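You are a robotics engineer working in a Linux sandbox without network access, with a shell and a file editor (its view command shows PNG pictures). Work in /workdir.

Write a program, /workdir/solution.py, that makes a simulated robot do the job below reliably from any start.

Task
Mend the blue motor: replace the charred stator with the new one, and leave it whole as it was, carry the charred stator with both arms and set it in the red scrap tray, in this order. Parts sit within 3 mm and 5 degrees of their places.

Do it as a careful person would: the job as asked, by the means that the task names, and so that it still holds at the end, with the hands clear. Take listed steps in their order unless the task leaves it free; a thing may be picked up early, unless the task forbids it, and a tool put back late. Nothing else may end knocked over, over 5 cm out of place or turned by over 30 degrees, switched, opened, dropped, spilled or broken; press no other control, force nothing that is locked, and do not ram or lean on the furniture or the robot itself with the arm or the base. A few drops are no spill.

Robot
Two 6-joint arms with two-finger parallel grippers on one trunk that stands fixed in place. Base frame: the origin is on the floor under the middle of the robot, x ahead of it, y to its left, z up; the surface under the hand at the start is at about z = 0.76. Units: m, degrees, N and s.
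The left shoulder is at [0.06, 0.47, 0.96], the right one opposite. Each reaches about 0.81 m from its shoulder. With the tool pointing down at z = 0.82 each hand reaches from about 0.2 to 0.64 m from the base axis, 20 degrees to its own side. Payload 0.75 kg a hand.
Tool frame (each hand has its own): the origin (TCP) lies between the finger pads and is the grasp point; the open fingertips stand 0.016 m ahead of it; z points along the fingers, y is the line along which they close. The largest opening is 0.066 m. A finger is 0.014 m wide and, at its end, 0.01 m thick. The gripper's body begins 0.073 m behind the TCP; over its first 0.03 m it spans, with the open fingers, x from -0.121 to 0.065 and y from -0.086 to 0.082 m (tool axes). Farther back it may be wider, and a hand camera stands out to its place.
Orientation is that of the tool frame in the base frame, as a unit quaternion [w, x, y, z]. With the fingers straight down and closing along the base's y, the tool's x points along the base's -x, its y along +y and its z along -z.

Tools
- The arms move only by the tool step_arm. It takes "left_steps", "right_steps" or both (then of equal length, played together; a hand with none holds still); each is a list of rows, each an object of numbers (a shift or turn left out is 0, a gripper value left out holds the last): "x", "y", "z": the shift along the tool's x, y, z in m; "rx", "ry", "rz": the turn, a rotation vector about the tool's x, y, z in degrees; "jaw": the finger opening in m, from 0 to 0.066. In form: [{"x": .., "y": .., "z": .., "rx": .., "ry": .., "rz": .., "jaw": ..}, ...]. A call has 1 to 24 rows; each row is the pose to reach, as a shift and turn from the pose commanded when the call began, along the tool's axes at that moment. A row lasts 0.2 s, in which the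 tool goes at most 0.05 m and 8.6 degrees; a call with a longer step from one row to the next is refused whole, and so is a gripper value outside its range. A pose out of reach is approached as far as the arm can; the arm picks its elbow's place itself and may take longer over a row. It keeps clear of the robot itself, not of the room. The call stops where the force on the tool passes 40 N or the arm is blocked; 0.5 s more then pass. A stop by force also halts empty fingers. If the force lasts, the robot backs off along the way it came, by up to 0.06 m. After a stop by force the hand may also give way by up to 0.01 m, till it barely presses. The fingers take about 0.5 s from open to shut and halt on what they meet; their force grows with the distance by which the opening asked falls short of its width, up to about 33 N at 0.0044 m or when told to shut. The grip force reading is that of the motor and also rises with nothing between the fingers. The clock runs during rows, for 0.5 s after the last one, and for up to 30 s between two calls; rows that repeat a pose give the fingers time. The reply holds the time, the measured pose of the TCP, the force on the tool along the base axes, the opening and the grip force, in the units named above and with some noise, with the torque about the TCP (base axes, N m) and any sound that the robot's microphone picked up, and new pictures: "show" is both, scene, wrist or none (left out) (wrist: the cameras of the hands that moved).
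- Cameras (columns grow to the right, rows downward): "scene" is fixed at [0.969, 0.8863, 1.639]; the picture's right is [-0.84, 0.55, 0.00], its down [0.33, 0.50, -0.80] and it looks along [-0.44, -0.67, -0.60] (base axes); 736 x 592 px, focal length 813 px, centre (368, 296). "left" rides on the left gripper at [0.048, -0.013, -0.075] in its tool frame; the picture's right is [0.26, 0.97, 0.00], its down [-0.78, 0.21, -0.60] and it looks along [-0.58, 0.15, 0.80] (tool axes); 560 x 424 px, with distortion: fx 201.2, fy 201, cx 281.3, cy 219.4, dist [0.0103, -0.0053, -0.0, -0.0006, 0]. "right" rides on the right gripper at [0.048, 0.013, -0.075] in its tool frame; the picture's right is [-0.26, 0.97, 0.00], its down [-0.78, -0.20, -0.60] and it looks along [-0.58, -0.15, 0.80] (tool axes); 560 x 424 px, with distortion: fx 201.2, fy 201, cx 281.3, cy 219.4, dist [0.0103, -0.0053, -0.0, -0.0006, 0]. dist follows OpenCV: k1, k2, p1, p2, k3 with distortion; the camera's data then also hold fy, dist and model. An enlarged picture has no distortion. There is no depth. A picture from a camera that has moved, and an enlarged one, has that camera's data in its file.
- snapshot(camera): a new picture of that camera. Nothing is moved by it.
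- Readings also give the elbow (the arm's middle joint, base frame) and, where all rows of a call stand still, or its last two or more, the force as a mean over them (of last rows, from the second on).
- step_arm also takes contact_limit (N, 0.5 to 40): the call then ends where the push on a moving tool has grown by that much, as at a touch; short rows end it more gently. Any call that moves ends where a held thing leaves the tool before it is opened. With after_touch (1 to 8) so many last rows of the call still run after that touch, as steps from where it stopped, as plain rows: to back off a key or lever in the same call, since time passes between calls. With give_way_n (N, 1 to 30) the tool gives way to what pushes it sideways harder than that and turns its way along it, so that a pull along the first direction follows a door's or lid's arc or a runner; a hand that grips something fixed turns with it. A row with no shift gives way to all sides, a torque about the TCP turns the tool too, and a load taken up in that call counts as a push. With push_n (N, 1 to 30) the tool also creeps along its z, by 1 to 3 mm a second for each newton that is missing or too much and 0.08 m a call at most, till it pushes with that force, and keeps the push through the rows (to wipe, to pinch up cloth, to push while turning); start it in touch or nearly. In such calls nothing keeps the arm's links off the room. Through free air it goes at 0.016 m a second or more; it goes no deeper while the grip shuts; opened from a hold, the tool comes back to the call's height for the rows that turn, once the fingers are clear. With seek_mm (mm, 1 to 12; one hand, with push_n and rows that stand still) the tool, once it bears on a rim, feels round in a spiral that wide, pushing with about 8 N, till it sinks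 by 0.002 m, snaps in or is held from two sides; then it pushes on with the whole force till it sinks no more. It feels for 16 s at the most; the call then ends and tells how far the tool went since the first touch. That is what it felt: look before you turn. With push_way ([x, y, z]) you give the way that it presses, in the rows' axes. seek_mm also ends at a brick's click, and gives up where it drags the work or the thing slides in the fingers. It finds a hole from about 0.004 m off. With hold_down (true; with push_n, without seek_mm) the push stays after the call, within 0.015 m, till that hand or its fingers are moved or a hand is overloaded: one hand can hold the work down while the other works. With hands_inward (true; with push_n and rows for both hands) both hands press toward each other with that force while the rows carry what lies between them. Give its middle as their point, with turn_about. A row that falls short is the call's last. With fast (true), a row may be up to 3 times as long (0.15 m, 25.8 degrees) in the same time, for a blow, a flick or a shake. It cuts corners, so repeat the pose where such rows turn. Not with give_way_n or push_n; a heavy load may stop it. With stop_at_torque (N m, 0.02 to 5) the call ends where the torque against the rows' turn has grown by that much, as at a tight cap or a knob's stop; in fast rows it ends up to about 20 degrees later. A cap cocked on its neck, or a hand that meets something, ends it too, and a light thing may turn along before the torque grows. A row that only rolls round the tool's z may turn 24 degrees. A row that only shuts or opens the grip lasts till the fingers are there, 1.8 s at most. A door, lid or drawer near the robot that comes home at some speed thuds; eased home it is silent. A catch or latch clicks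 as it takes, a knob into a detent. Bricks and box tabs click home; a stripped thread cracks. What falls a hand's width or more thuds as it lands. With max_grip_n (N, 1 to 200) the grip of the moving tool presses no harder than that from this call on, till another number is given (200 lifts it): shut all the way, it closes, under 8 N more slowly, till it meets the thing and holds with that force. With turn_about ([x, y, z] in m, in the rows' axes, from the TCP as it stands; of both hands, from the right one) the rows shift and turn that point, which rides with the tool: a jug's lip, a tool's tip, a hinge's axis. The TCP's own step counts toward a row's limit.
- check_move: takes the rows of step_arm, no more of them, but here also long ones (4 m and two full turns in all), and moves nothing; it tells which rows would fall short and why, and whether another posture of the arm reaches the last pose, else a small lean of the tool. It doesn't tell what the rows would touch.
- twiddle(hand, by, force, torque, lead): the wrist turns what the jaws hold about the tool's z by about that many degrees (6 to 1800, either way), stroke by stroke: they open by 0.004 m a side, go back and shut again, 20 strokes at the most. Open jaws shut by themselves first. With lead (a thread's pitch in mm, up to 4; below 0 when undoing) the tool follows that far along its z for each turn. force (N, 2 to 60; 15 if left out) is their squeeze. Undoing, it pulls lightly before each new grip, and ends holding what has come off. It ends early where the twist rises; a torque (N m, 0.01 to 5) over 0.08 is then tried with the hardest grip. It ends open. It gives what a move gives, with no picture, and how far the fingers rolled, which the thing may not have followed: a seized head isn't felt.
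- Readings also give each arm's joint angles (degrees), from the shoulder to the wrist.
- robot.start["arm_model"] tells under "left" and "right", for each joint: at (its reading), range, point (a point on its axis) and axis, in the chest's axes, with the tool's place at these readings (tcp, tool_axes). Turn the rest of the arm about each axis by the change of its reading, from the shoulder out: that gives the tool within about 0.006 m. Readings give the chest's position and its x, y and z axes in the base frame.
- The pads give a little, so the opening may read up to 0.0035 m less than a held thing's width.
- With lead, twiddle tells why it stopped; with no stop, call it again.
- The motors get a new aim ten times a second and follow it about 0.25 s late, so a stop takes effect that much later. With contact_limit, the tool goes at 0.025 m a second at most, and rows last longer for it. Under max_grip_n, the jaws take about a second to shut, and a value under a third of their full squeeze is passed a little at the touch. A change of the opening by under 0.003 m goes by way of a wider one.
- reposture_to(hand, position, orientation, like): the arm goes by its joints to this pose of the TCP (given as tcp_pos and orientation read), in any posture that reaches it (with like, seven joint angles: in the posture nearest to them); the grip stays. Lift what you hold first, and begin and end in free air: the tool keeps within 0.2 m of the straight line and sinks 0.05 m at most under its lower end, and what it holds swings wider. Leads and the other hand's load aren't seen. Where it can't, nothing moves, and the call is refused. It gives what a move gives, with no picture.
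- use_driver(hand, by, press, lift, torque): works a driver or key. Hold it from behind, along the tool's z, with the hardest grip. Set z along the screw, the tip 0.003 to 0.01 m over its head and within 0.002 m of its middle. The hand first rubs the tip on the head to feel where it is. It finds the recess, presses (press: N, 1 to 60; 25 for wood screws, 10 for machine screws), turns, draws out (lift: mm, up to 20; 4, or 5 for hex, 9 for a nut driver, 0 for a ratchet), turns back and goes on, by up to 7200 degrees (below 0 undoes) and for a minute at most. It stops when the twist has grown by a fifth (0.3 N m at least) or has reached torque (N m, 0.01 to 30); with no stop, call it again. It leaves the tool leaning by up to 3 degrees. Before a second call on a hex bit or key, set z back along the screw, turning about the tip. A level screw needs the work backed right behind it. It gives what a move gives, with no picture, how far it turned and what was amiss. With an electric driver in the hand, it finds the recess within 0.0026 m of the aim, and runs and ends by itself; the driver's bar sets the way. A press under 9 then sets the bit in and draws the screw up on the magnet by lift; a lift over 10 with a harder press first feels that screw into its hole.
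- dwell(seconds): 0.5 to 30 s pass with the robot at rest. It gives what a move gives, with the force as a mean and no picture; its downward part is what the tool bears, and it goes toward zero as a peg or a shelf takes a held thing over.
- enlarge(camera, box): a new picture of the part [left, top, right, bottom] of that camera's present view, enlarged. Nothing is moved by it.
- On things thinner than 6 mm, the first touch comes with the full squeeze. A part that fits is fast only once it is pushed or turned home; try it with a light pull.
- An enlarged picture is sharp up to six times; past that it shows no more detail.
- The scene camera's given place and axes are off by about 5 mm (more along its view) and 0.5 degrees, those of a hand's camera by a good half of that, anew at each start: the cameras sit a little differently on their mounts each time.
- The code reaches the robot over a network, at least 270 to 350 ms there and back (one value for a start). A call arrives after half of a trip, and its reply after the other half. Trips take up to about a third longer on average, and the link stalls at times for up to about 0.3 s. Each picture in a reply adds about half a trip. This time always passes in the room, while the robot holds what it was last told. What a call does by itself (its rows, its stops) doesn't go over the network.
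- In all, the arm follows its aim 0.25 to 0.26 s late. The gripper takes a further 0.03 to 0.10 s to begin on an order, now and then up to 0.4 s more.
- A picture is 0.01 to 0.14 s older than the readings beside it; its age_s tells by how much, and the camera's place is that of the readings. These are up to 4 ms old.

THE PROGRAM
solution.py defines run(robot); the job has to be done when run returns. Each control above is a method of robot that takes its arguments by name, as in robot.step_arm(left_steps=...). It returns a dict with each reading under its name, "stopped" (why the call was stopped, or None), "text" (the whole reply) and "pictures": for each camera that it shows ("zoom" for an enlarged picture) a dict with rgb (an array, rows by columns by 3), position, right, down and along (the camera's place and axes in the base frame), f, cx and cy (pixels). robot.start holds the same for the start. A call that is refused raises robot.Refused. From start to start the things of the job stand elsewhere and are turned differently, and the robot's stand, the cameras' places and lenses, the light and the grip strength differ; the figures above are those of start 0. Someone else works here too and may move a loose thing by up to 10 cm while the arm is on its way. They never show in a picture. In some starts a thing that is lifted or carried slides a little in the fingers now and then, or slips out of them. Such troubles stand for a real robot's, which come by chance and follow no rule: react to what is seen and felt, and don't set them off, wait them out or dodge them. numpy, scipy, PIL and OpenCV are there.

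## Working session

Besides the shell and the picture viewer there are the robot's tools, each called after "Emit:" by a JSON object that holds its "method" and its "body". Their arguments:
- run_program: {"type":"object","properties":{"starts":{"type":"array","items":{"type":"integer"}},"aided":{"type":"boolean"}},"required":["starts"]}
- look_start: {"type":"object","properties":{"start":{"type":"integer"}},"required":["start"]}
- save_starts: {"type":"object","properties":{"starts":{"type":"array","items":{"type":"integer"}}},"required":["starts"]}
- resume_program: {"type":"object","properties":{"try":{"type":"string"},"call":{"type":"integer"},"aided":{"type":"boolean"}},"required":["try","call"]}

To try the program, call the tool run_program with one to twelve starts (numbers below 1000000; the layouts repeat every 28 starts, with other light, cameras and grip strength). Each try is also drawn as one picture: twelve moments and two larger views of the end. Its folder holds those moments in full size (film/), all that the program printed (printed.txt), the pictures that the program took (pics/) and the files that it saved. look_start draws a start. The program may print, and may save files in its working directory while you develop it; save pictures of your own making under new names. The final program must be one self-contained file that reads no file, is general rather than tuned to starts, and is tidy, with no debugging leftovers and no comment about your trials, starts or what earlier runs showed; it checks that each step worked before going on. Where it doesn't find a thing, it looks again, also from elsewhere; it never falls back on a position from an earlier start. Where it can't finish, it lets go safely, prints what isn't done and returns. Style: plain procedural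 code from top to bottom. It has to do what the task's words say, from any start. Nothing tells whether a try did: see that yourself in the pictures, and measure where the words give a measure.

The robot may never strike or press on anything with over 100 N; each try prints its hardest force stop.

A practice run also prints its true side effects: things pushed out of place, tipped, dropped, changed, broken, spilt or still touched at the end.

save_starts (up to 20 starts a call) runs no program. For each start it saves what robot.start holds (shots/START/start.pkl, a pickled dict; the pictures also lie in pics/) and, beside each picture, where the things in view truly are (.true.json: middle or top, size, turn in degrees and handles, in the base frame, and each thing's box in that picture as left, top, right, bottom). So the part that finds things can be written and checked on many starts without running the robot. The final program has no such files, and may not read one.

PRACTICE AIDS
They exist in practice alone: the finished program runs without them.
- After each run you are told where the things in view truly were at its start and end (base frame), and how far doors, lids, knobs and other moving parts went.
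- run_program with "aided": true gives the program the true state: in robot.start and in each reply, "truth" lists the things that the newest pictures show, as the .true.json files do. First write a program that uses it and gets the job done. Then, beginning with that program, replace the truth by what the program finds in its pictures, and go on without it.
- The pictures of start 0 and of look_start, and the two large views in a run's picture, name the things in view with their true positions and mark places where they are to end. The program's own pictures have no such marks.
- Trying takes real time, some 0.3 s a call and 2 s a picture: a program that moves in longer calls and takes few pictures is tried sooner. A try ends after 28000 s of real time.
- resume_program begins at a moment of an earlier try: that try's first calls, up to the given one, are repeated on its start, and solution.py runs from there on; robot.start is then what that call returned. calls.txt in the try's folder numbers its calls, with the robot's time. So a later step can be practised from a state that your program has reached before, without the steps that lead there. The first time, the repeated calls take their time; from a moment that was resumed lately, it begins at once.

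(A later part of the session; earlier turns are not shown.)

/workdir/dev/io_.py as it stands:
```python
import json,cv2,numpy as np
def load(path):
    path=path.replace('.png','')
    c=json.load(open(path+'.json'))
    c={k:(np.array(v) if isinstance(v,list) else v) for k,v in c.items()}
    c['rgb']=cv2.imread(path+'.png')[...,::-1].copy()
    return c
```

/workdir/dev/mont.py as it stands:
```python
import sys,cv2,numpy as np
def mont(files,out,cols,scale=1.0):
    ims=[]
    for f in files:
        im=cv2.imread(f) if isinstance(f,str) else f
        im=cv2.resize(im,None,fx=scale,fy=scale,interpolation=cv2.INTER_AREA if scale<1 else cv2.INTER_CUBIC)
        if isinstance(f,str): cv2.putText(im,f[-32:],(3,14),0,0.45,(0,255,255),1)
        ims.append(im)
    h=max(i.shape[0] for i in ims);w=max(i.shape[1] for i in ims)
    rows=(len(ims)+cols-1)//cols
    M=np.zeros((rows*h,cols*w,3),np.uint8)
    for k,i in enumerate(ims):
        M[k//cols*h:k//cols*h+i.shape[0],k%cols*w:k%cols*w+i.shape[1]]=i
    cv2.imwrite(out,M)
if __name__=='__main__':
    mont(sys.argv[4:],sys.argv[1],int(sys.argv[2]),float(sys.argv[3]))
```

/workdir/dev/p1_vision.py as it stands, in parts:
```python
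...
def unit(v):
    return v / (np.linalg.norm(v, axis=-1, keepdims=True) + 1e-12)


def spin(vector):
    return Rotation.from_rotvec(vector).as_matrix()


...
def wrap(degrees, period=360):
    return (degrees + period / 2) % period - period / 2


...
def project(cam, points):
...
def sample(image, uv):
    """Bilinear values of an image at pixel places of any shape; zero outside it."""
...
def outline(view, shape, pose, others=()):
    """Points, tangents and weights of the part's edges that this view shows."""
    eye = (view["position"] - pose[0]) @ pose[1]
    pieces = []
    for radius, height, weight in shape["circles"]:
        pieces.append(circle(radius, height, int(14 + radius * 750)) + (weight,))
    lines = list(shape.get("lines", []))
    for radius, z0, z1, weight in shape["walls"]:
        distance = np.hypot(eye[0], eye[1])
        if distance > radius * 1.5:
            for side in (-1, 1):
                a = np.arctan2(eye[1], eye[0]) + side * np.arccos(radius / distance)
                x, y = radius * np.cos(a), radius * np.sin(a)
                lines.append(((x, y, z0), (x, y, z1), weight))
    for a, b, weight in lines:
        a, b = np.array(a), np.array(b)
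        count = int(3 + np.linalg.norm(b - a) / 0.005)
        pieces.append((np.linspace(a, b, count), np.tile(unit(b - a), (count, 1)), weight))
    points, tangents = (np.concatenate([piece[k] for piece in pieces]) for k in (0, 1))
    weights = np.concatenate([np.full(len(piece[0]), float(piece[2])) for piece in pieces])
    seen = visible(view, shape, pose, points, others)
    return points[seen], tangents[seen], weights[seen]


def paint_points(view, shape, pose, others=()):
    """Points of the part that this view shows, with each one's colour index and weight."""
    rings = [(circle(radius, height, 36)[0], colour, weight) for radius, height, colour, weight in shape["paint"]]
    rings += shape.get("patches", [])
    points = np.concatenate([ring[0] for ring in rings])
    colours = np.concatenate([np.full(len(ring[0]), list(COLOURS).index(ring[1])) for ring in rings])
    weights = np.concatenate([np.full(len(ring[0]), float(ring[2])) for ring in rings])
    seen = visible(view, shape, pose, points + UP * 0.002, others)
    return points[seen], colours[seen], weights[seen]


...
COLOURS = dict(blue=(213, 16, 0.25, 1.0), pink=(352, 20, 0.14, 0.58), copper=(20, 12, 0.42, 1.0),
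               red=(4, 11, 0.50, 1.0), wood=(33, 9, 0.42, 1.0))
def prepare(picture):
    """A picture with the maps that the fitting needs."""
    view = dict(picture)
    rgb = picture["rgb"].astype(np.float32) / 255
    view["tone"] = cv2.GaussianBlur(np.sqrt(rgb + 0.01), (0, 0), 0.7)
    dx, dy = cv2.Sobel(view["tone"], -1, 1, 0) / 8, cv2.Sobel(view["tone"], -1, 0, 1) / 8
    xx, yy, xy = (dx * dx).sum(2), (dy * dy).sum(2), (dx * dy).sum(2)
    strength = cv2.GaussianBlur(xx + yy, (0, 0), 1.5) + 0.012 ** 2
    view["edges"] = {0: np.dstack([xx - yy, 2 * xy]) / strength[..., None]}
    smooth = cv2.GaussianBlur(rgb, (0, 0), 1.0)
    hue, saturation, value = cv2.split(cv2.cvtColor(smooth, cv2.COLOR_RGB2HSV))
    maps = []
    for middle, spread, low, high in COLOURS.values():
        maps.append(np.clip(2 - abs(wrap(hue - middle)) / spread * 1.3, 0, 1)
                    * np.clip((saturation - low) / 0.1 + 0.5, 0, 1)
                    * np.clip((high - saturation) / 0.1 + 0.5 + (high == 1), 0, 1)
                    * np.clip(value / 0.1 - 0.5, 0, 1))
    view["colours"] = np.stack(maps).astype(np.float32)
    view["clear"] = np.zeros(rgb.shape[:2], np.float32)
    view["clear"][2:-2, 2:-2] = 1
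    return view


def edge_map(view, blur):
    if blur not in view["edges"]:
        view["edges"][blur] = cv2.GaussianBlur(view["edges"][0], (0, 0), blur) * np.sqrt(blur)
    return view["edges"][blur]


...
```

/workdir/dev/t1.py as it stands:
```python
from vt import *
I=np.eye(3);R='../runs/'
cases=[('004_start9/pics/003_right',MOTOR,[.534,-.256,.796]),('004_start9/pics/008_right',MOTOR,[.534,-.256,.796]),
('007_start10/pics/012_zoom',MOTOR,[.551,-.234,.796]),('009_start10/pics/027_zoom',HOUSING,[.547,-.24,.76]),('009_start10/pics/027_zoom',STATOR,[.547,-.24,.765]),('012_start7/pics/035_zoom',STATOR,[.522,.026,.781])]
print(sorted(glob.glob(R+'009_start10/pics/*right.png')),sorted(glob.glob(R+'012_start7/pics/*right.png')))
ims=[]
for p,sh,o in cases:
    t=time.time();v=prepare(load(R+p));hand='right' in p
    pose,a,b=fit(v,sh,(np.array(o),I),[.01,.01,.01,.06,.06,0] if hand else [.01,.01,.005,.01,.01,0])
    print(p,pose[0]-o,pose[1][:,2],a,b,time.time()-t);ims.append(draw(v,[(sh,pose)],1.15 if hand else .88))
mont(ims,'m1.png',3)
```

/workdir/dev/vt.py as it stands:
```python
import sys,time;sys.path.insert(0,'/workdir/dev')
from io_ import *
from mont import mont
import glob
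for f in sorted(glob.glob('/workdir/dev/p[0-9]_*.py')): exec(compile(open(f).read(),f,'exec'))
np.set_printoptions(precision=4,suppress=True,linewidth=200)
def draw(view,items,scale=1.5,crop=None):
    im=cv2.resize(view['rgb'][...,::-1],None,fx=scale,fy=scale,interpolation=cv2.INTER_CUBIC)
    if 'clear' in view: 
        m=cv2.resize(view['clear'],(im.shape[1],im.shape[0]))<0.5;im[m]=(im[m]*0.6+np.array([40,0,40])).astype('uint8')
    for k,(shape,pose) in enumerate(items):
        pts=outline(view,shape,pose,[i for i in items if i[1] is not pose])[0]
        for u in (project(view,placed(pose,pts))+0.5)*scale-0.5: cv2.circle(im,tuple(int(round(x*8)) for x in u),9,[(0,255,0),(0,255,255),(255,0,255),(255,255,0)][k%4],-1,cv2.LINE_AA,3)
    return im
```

View /workdir/dev/m1.png

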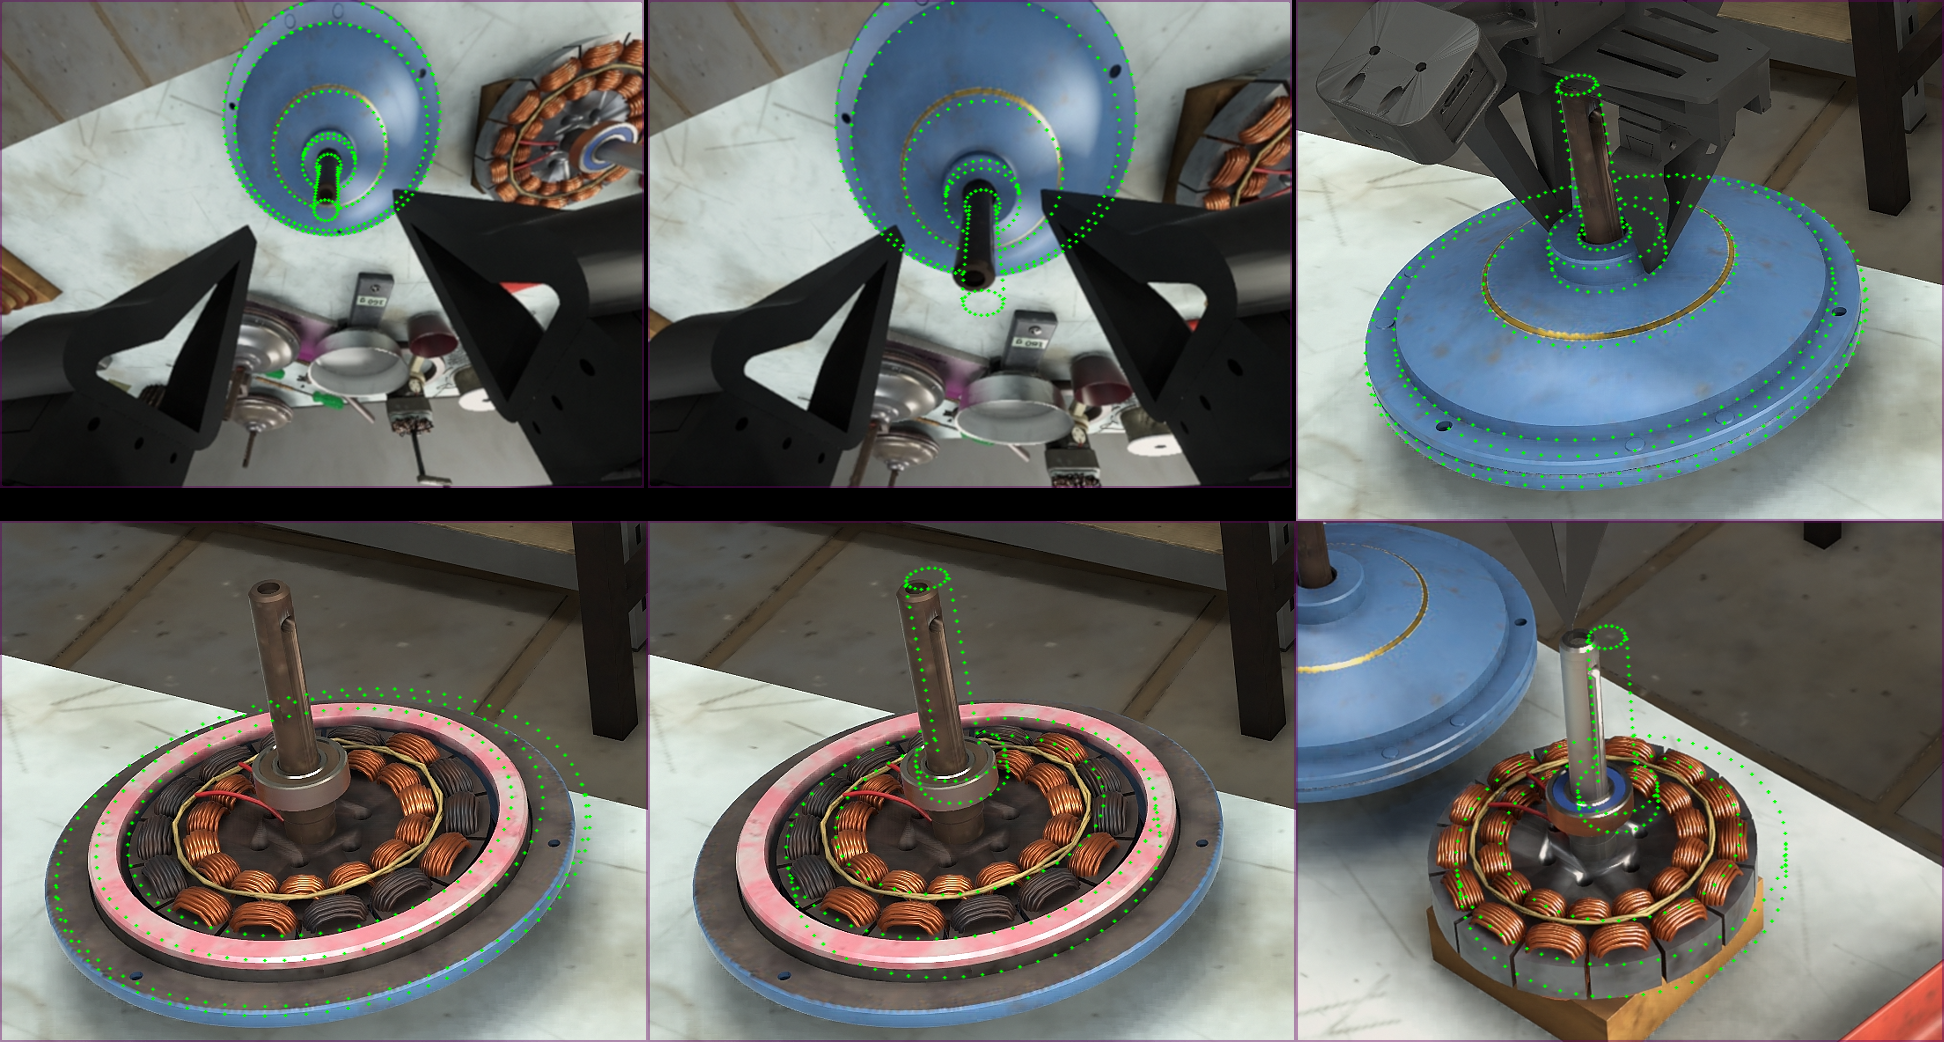

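```bash
cd /workdir/dev; python3 - <<'EOF'
s=open('p1_vision.py').read()
i=s.index('def edge_map(')
s=s[:i]+'''def blurred(view, name, blur):
    if (name, blur) not in view:
        view[name, blur] = cv2.GaussianBlur(view[name], (0, 0), blur)
    return view[name, blur]


def nudge(pose, steps):
    """Poses shifted by steps[..., :3] and turned by steps[..., 3:] about the part's middle."""
    turn = spin(steps[..., 3:]) @ pose[1]
    return pose[0] + (pose[1][:, 2] - turn[..., 2]) * 0.04 + steps[..., :3], turn


def placed(poses, local):
    return poses[0][..., None, :] + local @ np.swapaxes(poses[1], -1, -2)


def pixel_slopes(view, pose, steps, points):
    """Where points of a nudged part lie in the picture, and how they move with each further step."""
    uv = project(view, placed(nudge(pose, steps + np.eye(7, 6, -1) * 1e-5), points))
    return uv[0], (uv[1:] - uv[0]) / 1e-5


def edge_normals(view, pose, points, tangents):
    along = project(view, placed(pose, points + tangents * 1e-4)) - project(view, placed(pose, points))
    return unit(along)[:, ::-1] * [1, -1]


def doubt(view, pose, shift, rise, lean, aim):
    """Covariance of a part's pose: its own shift, rise (m) and lean, and the camera's aim (degrees)."""
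    arm = np.cross(pose[0] + UP * 0.04 - view["position"], np.eye(3))
    camera = np.vstack([arm, np.eye(3)]) * np.radians(aim)
    own = np.array([shift, shift, rise, np.radians(lean), np.radians(lean), 0]) + 1e-5
    return camera @ camera.T + np.diag(own ** 2)


def search(view, shape, pose, cover, others=()):
    """The nudge of a guessed pose that suits the picture best, by an annealed random search."""
    random = np.random.default_rng(0)
    prior, parents, reach, rounds = np.linalg.inv(cover), np.zeros((1, 6)), None, 0
    while reach is None or reach > 0.8:
        if rounds % 3 == 0:
            centre = parents[0]
            points, tangents, weights = outline(view, shape, nudge(pose, centre), others)
            spots, colours, tints = paint_points(view, shape, nudge(pose, centre), others)
            if len(points) < 12:
                break
            uv, slopes = pixel_slopes(view, pose, centre, np.vstack([points, spots]))
            n, count = edge_normals(view, nudge(pose, centre), points, tangents), len(points)
            facing = np.stack([n[:, 0] ** 2 - n[:, 1] ** 2, 2 * n[:, 0] * n[:, 1]], 1) * weights[:, None]
            across = (slopes[:, :count] * n).sum(-1)
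            metric = across * weights @ across.T / weights.sum()
            reach = reach or 2 * np.sqrt(np.trace(metric @ cover)) + 1
        spread = np.linalg.cholesky(np.linalg.inv(prior * (1 + 0.3 * rounds) + metric / reach ** 2))
        size = 1500 if rounds < 3 else 500
        steps = parents[random.integers(len(parents), size=size)] + random.standard_normal((size, 6)) @ spread.T
        steps[:len(parents)] = parents
        moved = (uv.ravel() + (steps - centre) @ slopes.reshape(6, -1)).reshape(size, -1, 2)
        blur = int(np.clip(2 ** np.round(np.log2(reach * 0.35)), 1, 8))
        score = (sample(blurred(view, "edges", blur), moved[:, :count]).reshape(size, -1) @ facing.ravel()
                 * blur ** 0.7 / max(weights.sum(), 30))
        for colour in set(colours):
            pick = np.flatnonzero(colours == colour)
            score += (sample(blurred(view, colour, blur), moved[:, count + pick]) @ tints[pick]
                      / max(tints[tints > 0].sum(), 20))
        score -= 0.004 * (steps @ prior * steps).sum(1)
        parents = steps[np.argsort(-score)[:16]]
        reach, rounds = reach * 0.72, rounds + 1
    return parents[0]


def edge_offsets(view, uv, normals, reach):
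    """How far along its normal each point's edge lies, in pixels, and how clear it is."""
    t = np.arange(-reach - 1.0, reach + 1.01, 0.5)
    line = uv[:, None] + t[None, :, None] * normals[:, None]
    side = normals[:, None, ::-1] * [1, -1]
    tone = sum(sample(view["tone"], line + k * side) for k in (-1.5, 0, 1.5)) / 3
    slope = np.linalg.norm(tone[:, 2:] - tone[:, :-2], axis=-1)
    before, at, after = slope[:, :-2], slope[:, 1:-1], slope[:, 2:]
    t = t[2:-2]
    merit = np.where((at >= before) & (at > after), np.sqrt(at) * np.exp(-(t / reach) ** 2), 0)
    rows, k = np.arange(len(uv)), merit.argmax(1)
    before, at, after = before[rows, k], at[rows, k], after[rows, k]
    offset = t[k] + 0.25 * np.clip((after - before) / (2 * at - before - after + 1e-9), -1, 1)
    return offset, np.where(merit[rows, k] > 0, np.clip(at / 0.02 - 0.3, 0, 1), 0)


def fit(view, shape, guess, cover, others=()):
    """A part's pose in a picture, with the share of its edges and of its paint that bear it out."""
    total, prior, share = search(view, shape, guess, cover, others), np.linalg.inv(cover), 0.0
    pose = nudge(guess, total)
    scale = np.clip(view["f"] / np.linalg.norm(pose[0] + UP * 0.04 - view["position"]) / 1800, 1, 2)
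    points, tangents, weights = outline(view, shape, pose, others)
    if len(points) < 12:
        return pose, 0.0, 0.0
    for reach in (3, 3, 2, 2):
        uv, slopes = pixel_slopes(view, guess, total, points)
        normals = edge_normals(view, pose, points, tangents)
        offset, clear = edge_offsets(view, uv, normals, np.round(reach * scale))
        across, step = (slopes * normals).sum(-1), np.zeros(6)
        for _ in range(4):
            miss = (offset - step @ across) / scale
            w = weights * clear / (1 + (miss / (0.3 * reach)) ** 2) / (3 * scale) ** 2
            step = np.linalg.solve(across * w @ across.T + prior, across * w @ offset - prior @ total)
        total = total + step
        pose = nudge(guess, total)
        share = (weights * clear) @ (abs(miss) < 1.0) / max(weights.sum(), 40)
    spots, colours, tints = paint_points(view, shape, pose, others)
    uv = project(view, placed(pose, spots))
    paint = sum(sample(view[colour], uv[colours == colour]) @ tints[colours == colour] for colour in set(colours))
    return pose, float(share), float(paint / max(tints[tints > 0].sum(), 20))
'''
s=s.replace('''np.full(len(ring[0]), list(COLOURS).index(ring[1]))''','''np.full(len(ring[0]), ring[1])''')
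s=s.replace('''view["edges"] = {0: np.dstack([xx - yy, 2 * xy]) / strength[..., None]}''','''view["edges"] = np.dstack([xx - yy, 2 * xy]) / strength[..., None]''')
s=s.replace('''    maps = []
    for middle, spread, low, high in COLOURS.values():
        maps.append(np.clip(2 - abs(wrap(hue - middle)) / spread * 1.3, 0, 1)
                    * np.clip((saturation - low) / 0.1 + 0.5, 0, 1)
                    * np.clip((high - saturation) / 0.1 + 0.5 + (high == 1), 0, 1)
                    * np.clip(value / 0.1 - 0.5, 0, 1))
    view["colours"] = np.stack(maps).astype(np.float32)
''','''    for colour, (middle, spread, low, high) in COLOURS.items():
        view[colour] = (np.clip(2 - abs(wrap(hue - middle)) / spread * 1.3, 0, 1)
                        * np.clip((saturation - low) / 0.1 + 0.5, 0, 1)
                        * np.clip((high - saturation) / 0.1 + 0.5 + (high == 1), 0, 1)
                        * np.clip(value / 0.1 - 0.5, 0, 1))
''')
open('p1_vision.py','w').write(s)
s=open('t1.py').read()
s=s.replace("pose,a,b=fit(v,sh,(np.array(o),I),[.01,.01,.01,.06,.06,0] if hand else [.01,.01,.005,.01,.01,0])","g=(np.array(o),I);pose,a,b=fit(v,sh,g,doubt(v,g,.01,.006,1,3) if hand else doubt(v,g,.008,.005,.3,.5))")
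s=s.replace("print(sorted","#")
open('t1.py','w').write(s)
EOF
python3 t1.py
```

```text
004_start9/pics/003_right [ 0.0037  0.0054 -0.0013] [-0.0123 -0.0383  0.9992] 0.7638827465383143 0.9114043963082293 0.34595465660095215
004_start9/pics/008_right [ 0.0035  0.0023 -0.002 ] [-0.0163 -0.0348  0.9993] 0.5979515056132004 0.882794069024385 0.2804419994354248
007_start10/pics/012_zoom [ 0.0021 -0.005  -0.0041] [-0.0036  0.0014  1.    ] 0.5987907465784763 0.8682231200915395 0.40044307708740234
009_start10/pics/027_zoom [ 0.0041 -0.0042 -0.0028] [-0.0047  0.0003  1.    ] 0.7289751084446907 0.7275563645903107 0.38306164741516113
009_start10/pics/027_zoom [ 0.0005 -0.0073 -0.0075] [-0.0033  0.0015  1.    ] 0.6470010272562218 0.7454478511798013 0.3496584892272949
012_start7/pics/035_zoom [ 0.0119 -0.0057 -0.0013] [-0.0035  0.0038  1.    ] 0.7761657573116305 0.7964392374908807 0.3834047317504883
```

View /workdir/dev/m1.png

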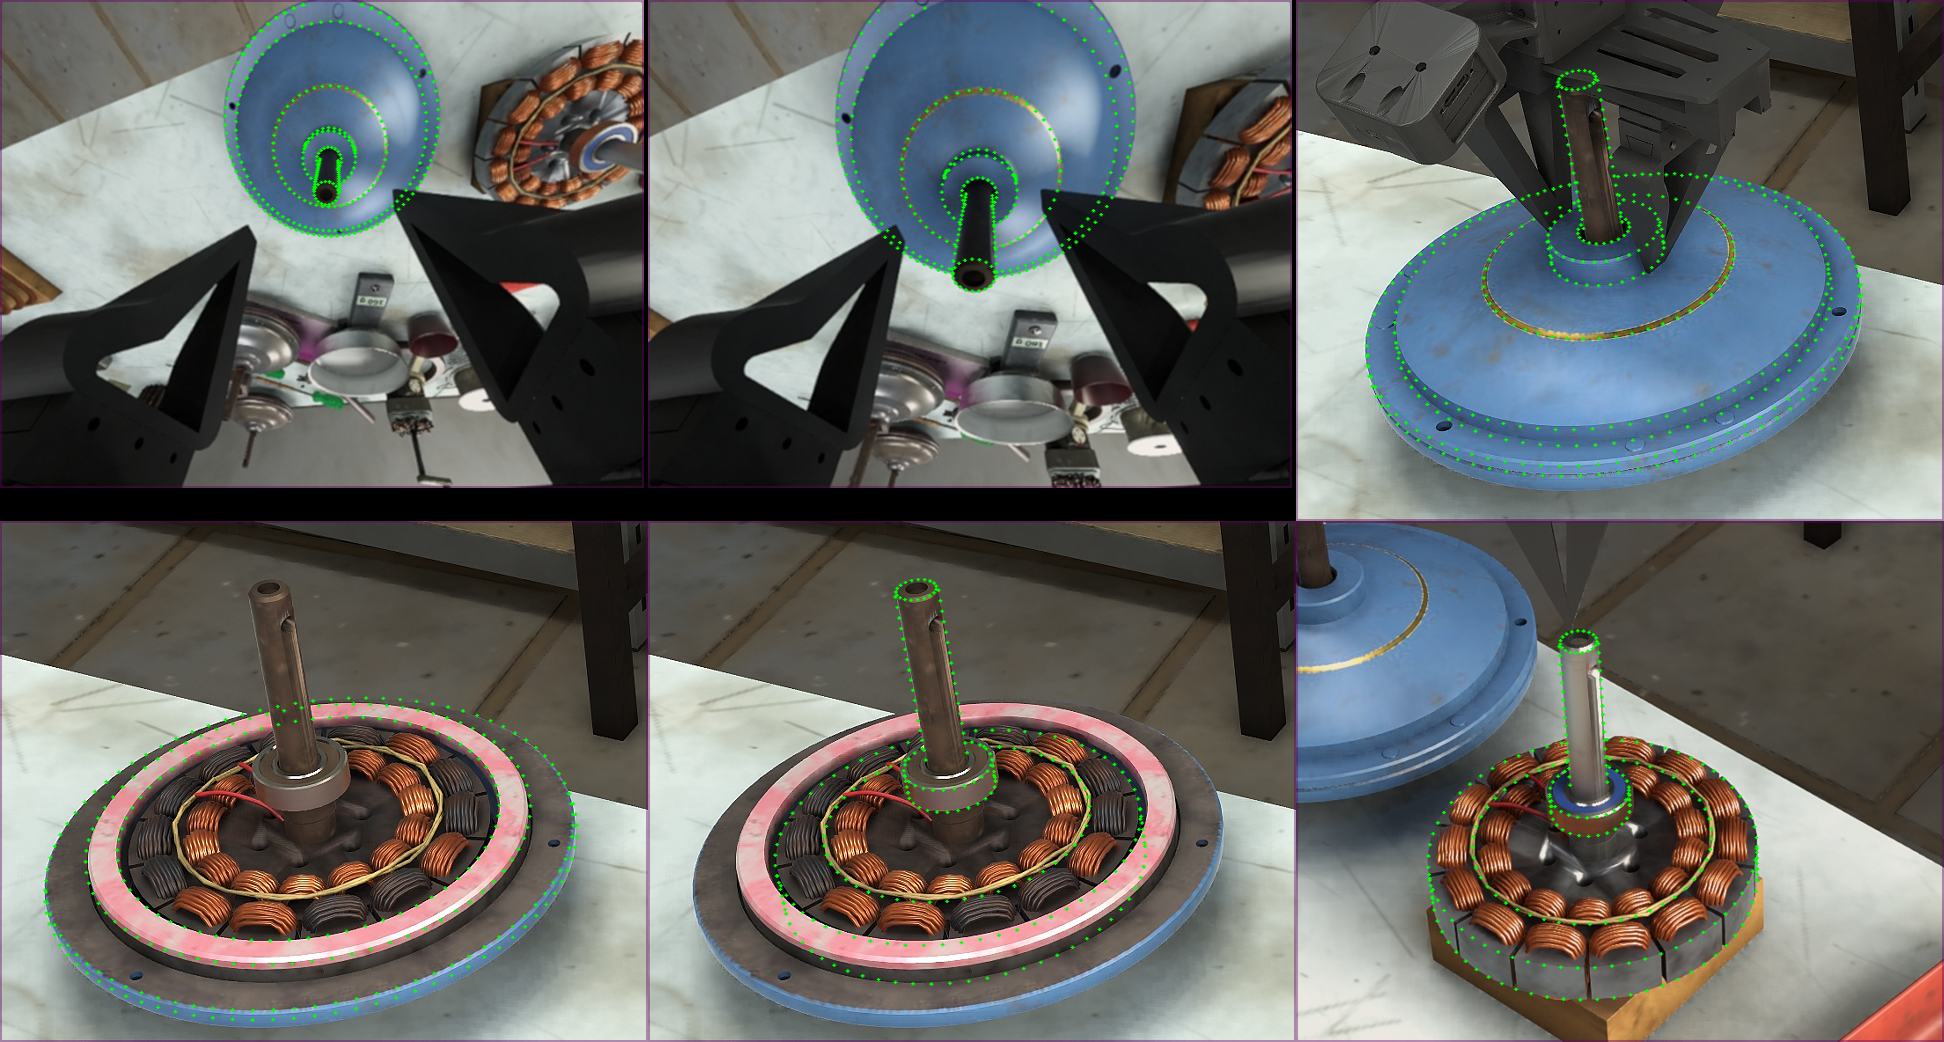

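```bash
cd /workdir/dev; cat ../runs/012_start7/pics/004_right.json; echo; grep -n "enlarge\|snapshot" ../runs/012_start7/calls.txt | head -20; ls ../runs/012_start7/pics | grep png | tr '\n' ' '; cat f2.py | head -60; python3 -c "
import pickle
s=pickle.load(open('../shots/7/start.pkl','rb'))
print(s.keys()); print({k:(v if k!='rgb' else v.shape) for k,v in s['pictures']['right'].items()}); print(s['arm_model']['right'])"
```

```text
{"position": [0.4726, -0.5054, 0.9334], "right": [0.2487, 0.9686, 0.0003], "down": [0.7785, -0.2, 0.5949], "along": [0.5763, -0.1478, -0.8038], "f": 201.2, "cx": 281.3, "cy": 219.4, "fy": 201.0, "dist": [0.0103, -0.0053, -0.0, -0.0006, 0], "model": "radial", "age_s": 0.03}
3:3 5.3 s snapshot
4:4 5.8 s enlarge
7:7 9.8 s snapshot
8:8 10.2 s enlarge
9:9 10.8 s enlarge
15:15 22.7 s snapshot
18:18 26.8 s snapshot
20:20 29.7 s snapshot
21:21 30.2 s enlarge
27:27 40.2 s snapshot
28:28 40.8 s enlarge
31:31 46.0 s snapshot
32:32 46.5 s enlarge
36:36 58.0 s enlarge
39:39 68.1 s snapshot
40:40 68.6 s snapshot
46:46 75.5 s snapshot
48:48 77.7 s snapshot
49:49 78.2 s snapshot
50:50 78.8 s enlarge
000_left.png 000_right.png 000_scene.png 004_right.png 005_zoom.png 008_right.png 009_zoom.png 011_zoom.png 019_right.png 023_right.png 025_right.png 026_zoom.png 034_right.png 035_zoom.png 039_left.png 040_zoom.png 045_zoom.png 049_scene.png 050_right.png 057_scene.png 059_right.png 060_scene.png 061_zoom.png import pickle,numpy as np
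from scipy.spatial.transform import Rotation as Rot
from scipy.optimize import least_squares
np.set_printoptions(precision=4,suppress=True)
for h in('left','right'):
    A=[];P=[]
    for s in range(40):
        r=pickle.load(open(f'../shots/{s}/start.pkl','rb'));q=r[h+'_orientation'];R=Rot.from_quat(q[1:]+q[:1]).as_matrix();c=r['pictures'][h]
        A.append(np.array([c['right'],c['down'],c['along']])@R);P.append(R.T@(c['position']-r[h+'_tcp_pos']))
        if s<6 and h=='right':print(c['f'],c['fy'],c['cx'],c['cy'],c['dist'])
    print(h,np.mean(A,0),np.std(A,0).max(),np.mean(P,0),np.std(P,0))
A=np.mean(A,0);P=np.mean(P,0)
K=[(587,268.9,245.9,0.066),(797.7,245.4,334.2,0.015)]
obs=[[(83.3,170.5),(106.5,217.5),(466.5,76.5),(468.5,134.3)],[(181.3,186.5),(204.5,252),(298.5,156.5),(314.5,229)]]
ed=[[((67.5,419),(0,213.5),(72,173.5)),((558.5,305),(559,82.5),(479,74.5))],[((195.5,419),(0,301.5),(169,188.5)),((372.5,419),(559,226.5),(316,154.5))]]
def pr(p,t,k):
    d=A@(p-P-t);return np.array([k[1]+k[0]*d[0]/d[2],k[2]+k[0]*d[1]/d[2]])
def ld(a,b,p):
    n=np.array([-(b-a)[1],(b-a)[0]]);return (p-a)@n/np.linalg.norm(n)
def res(x):
    t=x[:3];w,g=x[3:5];r=[]
    for k,o,e in zip(K,obs,ed):
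        for j,s in enumerate((-1,1)):
            y=s*(k[3]/2+g)
            r+=list(pr(np.array([w,y,0.016]),t,k)-o[2*j])+list(pr(np.array([-w,y,0.016]),t,k)-o[2*j+1])
            r.append(ld(pr(np.array([-w,y,0.016]),t,k),pr(np.array([x[5],y+s*x[6],-0.014]),t,k),np.array(e[j][0])))
            a=pr(np.array([w,y+s*x[7],0.016]),t,k);b=pr(np.array([x[8],y+s*x[9],-0.014]),t,k)
            r+=[ld(a,b,np.array(e[j][1])),ld(a,b,np.array(e[j][2]))]
    return r
o=least_squares(res,[0,0,0,0.0055,0,-0.012,0,0.001,0.012,0.012]);print(o.x,o.fun.round(1))
dict_keys(['stopped', 'text', 'time', 'left_tcp_pos', 'left_orientation', 'left_wrist_force', 'left_wrist_torque', 'left_opening', 'left_gripper_force', 'left_joint angles', 'left_elbow', 'right_tcp_pos', 'right_orientation', 'right_wrist_force', 'right_wrist_torque', 'right_opening', 'right_gripper_force', 'right_joint angles', 'right_elbow', 'chest position', 'chest axes', 'pictures', 'arm_model'])
{'position': array([ 0.2655, -0.1493,  1.1471]), 'right': array([ 0.2537,  0.9672, -0.0162]), 'down': array([ 0.7814, -0.195 ,  0.5928]), 'along': array([ 0.5702, -0.163 , -0.8051]), 'f': 201.2, 'cx': 281.3, 'cy': 219.4, 'fy': 201.0, 'dist': array([ 0.0103, -0.0053, -0.    , -0.0006,  0.    ]), 'model': 'radial', 'age_s': 0.03, 'rgb': (424, 560, 3)}
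{'at': [50.51, 8.14, 0.0, 77.36, -0.11, 95.4, 50.28], 'range': [[-175.0, 175.0], [-104.0, 70.0], [0.0, 0.0], [2.0, 178.0], [-175.0, 175.0], [-105.0, 126.0], [-175.0, 175.0]], 'point': [[0.06, -0.47, -0.0481], [0.06, -0.47, 0.0], [0.06, -0.47, 0.0], [0.1245, -0.3917, 0.2885], [0.2513, -0.2378, 0.3042], [0.3147, -0.1609, 0.312], [0.3138, -0.1623, 0.2073]], 'axis': [[0.0, 0.0, 1.0], [-0.7718, 0.6359, 0.0], [0.0, 0.0, 0.0], [-0.7718, 0.6359, 0.0], [0.634, 0.7694, 0.0783], [-0.7717, 0.636, -0.002], [-0.0085, -0.0134, -0.9999]], 'slides': [False, False, False, False, False, False, False], 'tcp': [0.3131, -0.1636, 0.1123], 'tool_axes': [[-1.0, -0.0031, 0.0078], [-0.0032, 0.9999, -0.0134], [-0.0077, -0.0134, -0.9999]]}
```

```bash
cd /workdir/dev; cat > p2_camera.py <<'EOF'
# ---------------------------------------------------------------- the hands' own fingers in their cameras

def finger_edges(opening):
    """The fingers' outer edges as seen from the hand's camera, in the tool frame."""
    lines = []
    for side in (-1, 1):
        def at(x, y, z):
            return (x, side * (opening / 2 + y), z)
        lines += [(at(-0.0051, 0, 0.016), at(0.0051, 0, 0.016), 3),
                  (at(-0.0051, 0, 0.016), at(-0.0152, 0.0027, -0.014), 1),
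                  (at(0.0051, 0.0017, 0.016), at(0.0114, 0.014, -0.014), 1)]
    return dict(circles=[], walls=[], solid=[], lines=lines, paint=[])


def hide_fingers(view, tool, opening):
    """Marks the part of a hand camera's picture that its own fingers fill."""
    for side in (-1, 1):
        corners = np.array([(-0.0065, -0.001, 0.0175), (0.0065, -0.001, 0.0175), (0.0065, 0.003, 0.0175),
                            (-0.0285, 0.004, -0.05), (0.013, 0.016, -0.014), (0.018, 0.026, -0.036),
                            (0.012, 0.003, -0.05), (0.012, 0.03, -0.055), (-0.02, 0.04, -0.055)])
        corners[:, 1] = side * (corners[:, 1] + opening / 2)
        hull = cv2.convexHull(np.clip(project(view, placed(tool, corners)), -3000, 3000).astype(np.int32))
        cv2.fillConvexPoly(view["clear"], hull, 0)
EOF
python3 - <<'EOF'
s=open('/workdir/dev/p1_vision.py').read()
s=s.replace('''    rings += shape.get("patches", [])
''','''    rings += shape.get("patches", [(np.zeros((0, 3)), "red", 0)])
''')
s=s.replace("count = int(3 + np.linalg.norm(b - a) / 0.005)","count = int(3 + np.linalg.norm(b - a) / shape.get('pitch', 0.005))")
s=s.replace("shape.get('pitch', 0.005)",'shape.get("pitch", 0.005)')
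open('/workdir/dev/p1_vision.py','w').write(s)
s=open('/workdir/dev/p2_camera.py').read()
s=s.replace("lines=lines, paint=[])","lines=lines, paint=[], pitch=0.0015)")
open('/workdir/dev/p2_camera.py','w').write(s)
EOF
cat >> vt.py <<'EOF'
MA={'right':(np.array([0.0481,0.0128,-0.0747]),np.array([[-0.2563,0.9666,0],[-0.7758,-0.2054,-0.5965],[-0.5766,-0.1532,0.8026]])),
'left':(np.array([0.0484,-0.0128,-0.0746]),np.array([[0.2564,0.9666,0],[-0.7759,0.2057,-0.5963],[-0.5764,0.1529,0.8028]]))}
def tool_of(c,h):
    P,A=MA[h];R=np.array([c['right'],c['down'],c['along']]).T@A
    u,_,v=np.linalg.svd(R);R=u@v
    return c['position']-R@P,R
EOF
cat > t2.py <<'EOF'
from vt import *
R='../runs/';ims=[]
for p,h,o in [('012_start7/pics/004_right','right',.066),('012_start7/pics/008_right','right',.066),('012_start7/pics/023_right','right',.066),('012_start7/pics/025_right','right',.0147),('012_start7/pics/039_left','left',.066),('012_start7/pics/000_left','left',.066)]:
    v=prepare(load(R+p));T=tool_of(v,h);sh=finger_edges(o)
    pose,a,b=fit(v,sh,T,np.diag([.003,.003,.003,1e-4,1e-4,1e-4])**2)
    print(p,T[1].T@(pose[0]-T[0])*1000,a)
    im=draw(v,[(sh,pose)],1.15);hide_fingers(v,pose,o)
    c,_=cv2.findContours((cv2.resize(v['clear'],im.shape[1::-1])<.5).astype('uint8'),cv2.RETR_LIST,cv2.CHAIN_APPROX_NONE);cv2.drawContours(im,c,-1,(0,0,255),1)
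    ims.append(im)
mont(ims,'m1.png',3)
EOF
python3 t2.py
```

```text
012_start7/pics/004_right [ 2.2008  0.9905 -0.0809] 1.0
012_start7/pics/008_right [-7.939  -4.6526 -3.6428] 0.39813561933605296
012_start7/pics/023_right [2.2066 1.0052 0.0514] 0.9997370646972406
012_start7/pics/025_right [1.8378 0.9846 0.8575] 0.7394027243319311
012_start7/pics/039_left [ 3.1964  1.0175 -0.0902] 0.9802631578947368
012_start7/pics/000_left [ 3.0811  0.9589 -0.1848] 0.993421052631579
```

View /workdir/dev/m1.png

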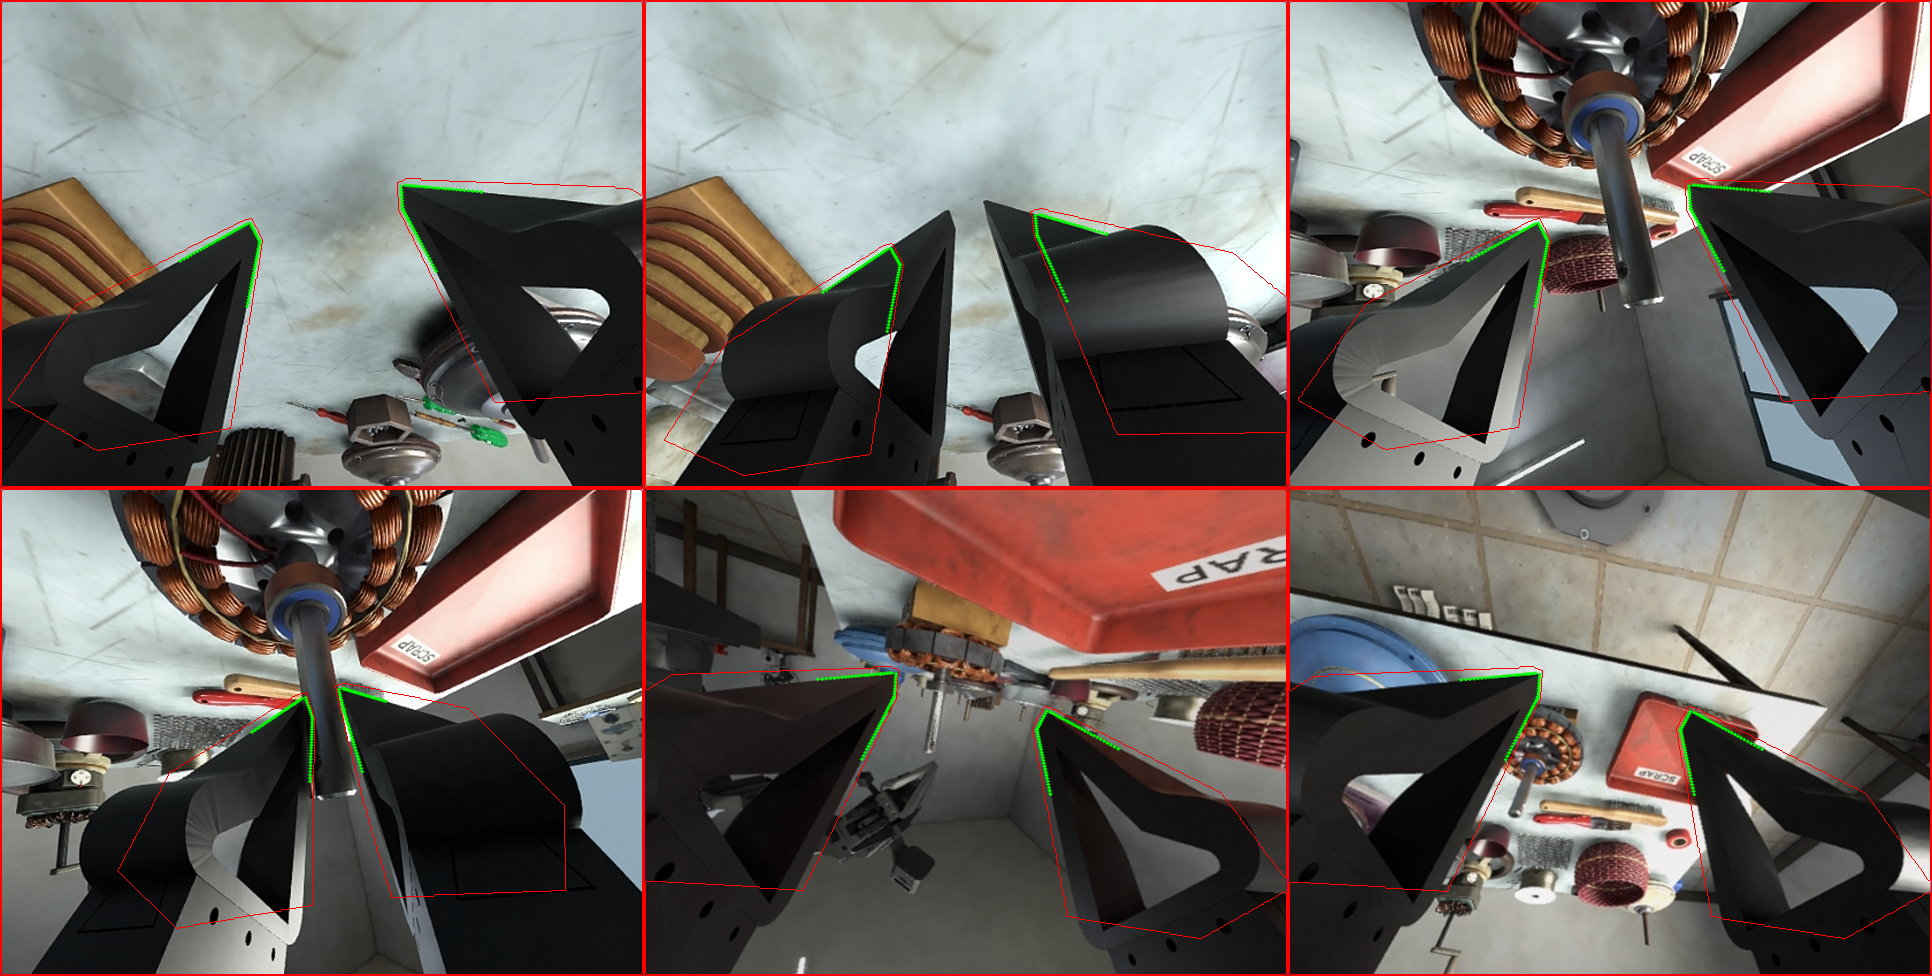

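```bash
cd /workdir/dev; python3 - <<'EOF'
s=open('p2_camera.py').read()
i=s.index('        corners = np.array');j=s.index('        corners[:, 1]')
s=s[:i]+'''        corners = np.array([(-0.0065, -0.001, 0.0175), (0.0065, -0.001, 0.0175), (0.0065, 0.003, 0.0175),
                            (0.013, 0.016, -0.014), (0.016, 0.034, -0.032), (0.012, 0.042, -0.046),
                            (-0.036, 0.005, -0.075), (0.012, 0.004, -0.075), (0, 0.04, -0.075)])
'''+s[j:]
open('p2_camera.py','w').write(s)
EOF
python3 - <<'EOF'
import sys;sys.path.insert(0,'/workdir/dev')
from vt import *
import pickle
out=[]
for s in range(40):
    r=pickle.load(open(f'../shots/{s}/start.pkl','rb'));row=[]
    for h in('left','right'):
        v=prepare(r['pictures'][h]);T=tool_of(v,h)
        pose,a,b=fit(v,finger_edges(r[h+'_opening']),T,np.diag([.003,.003,.003,1e-4,1e-4,1e-4])**2)
        row+=list(T[1].T@(pose[0]-T[0])*1000)+[a]
    out.append(row)
out=np.array(out);print(out.mean(0),out.std(0),out.min(0),out.max(0),sep='\n');print(np.sort(out[:,[3,7]].ravel())[:12])
EOF
```

```text
[ 3.0598 -0.5471 -0.8175  0.966   3.7433 -0.0554 -0.3732  0.992 ]
[2.4248 1.9425 2.6439 0.0319 2.1318 1.9476 2.6963 0.0241]
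[-1.6479 -5.0795 -5.9345  0.8937 -1.4303 -3.3703 -6.8909  0.8496]
[8.8243 3.1766 4.9366 1.     9.0963 3.2095 5.8588 1.    ]
[0.8496 0.8937 0.8994 0.8994 0.9143 0.9236 0.9258 0.926  0.9301 0.9345 0.9368 0.949 ]
```

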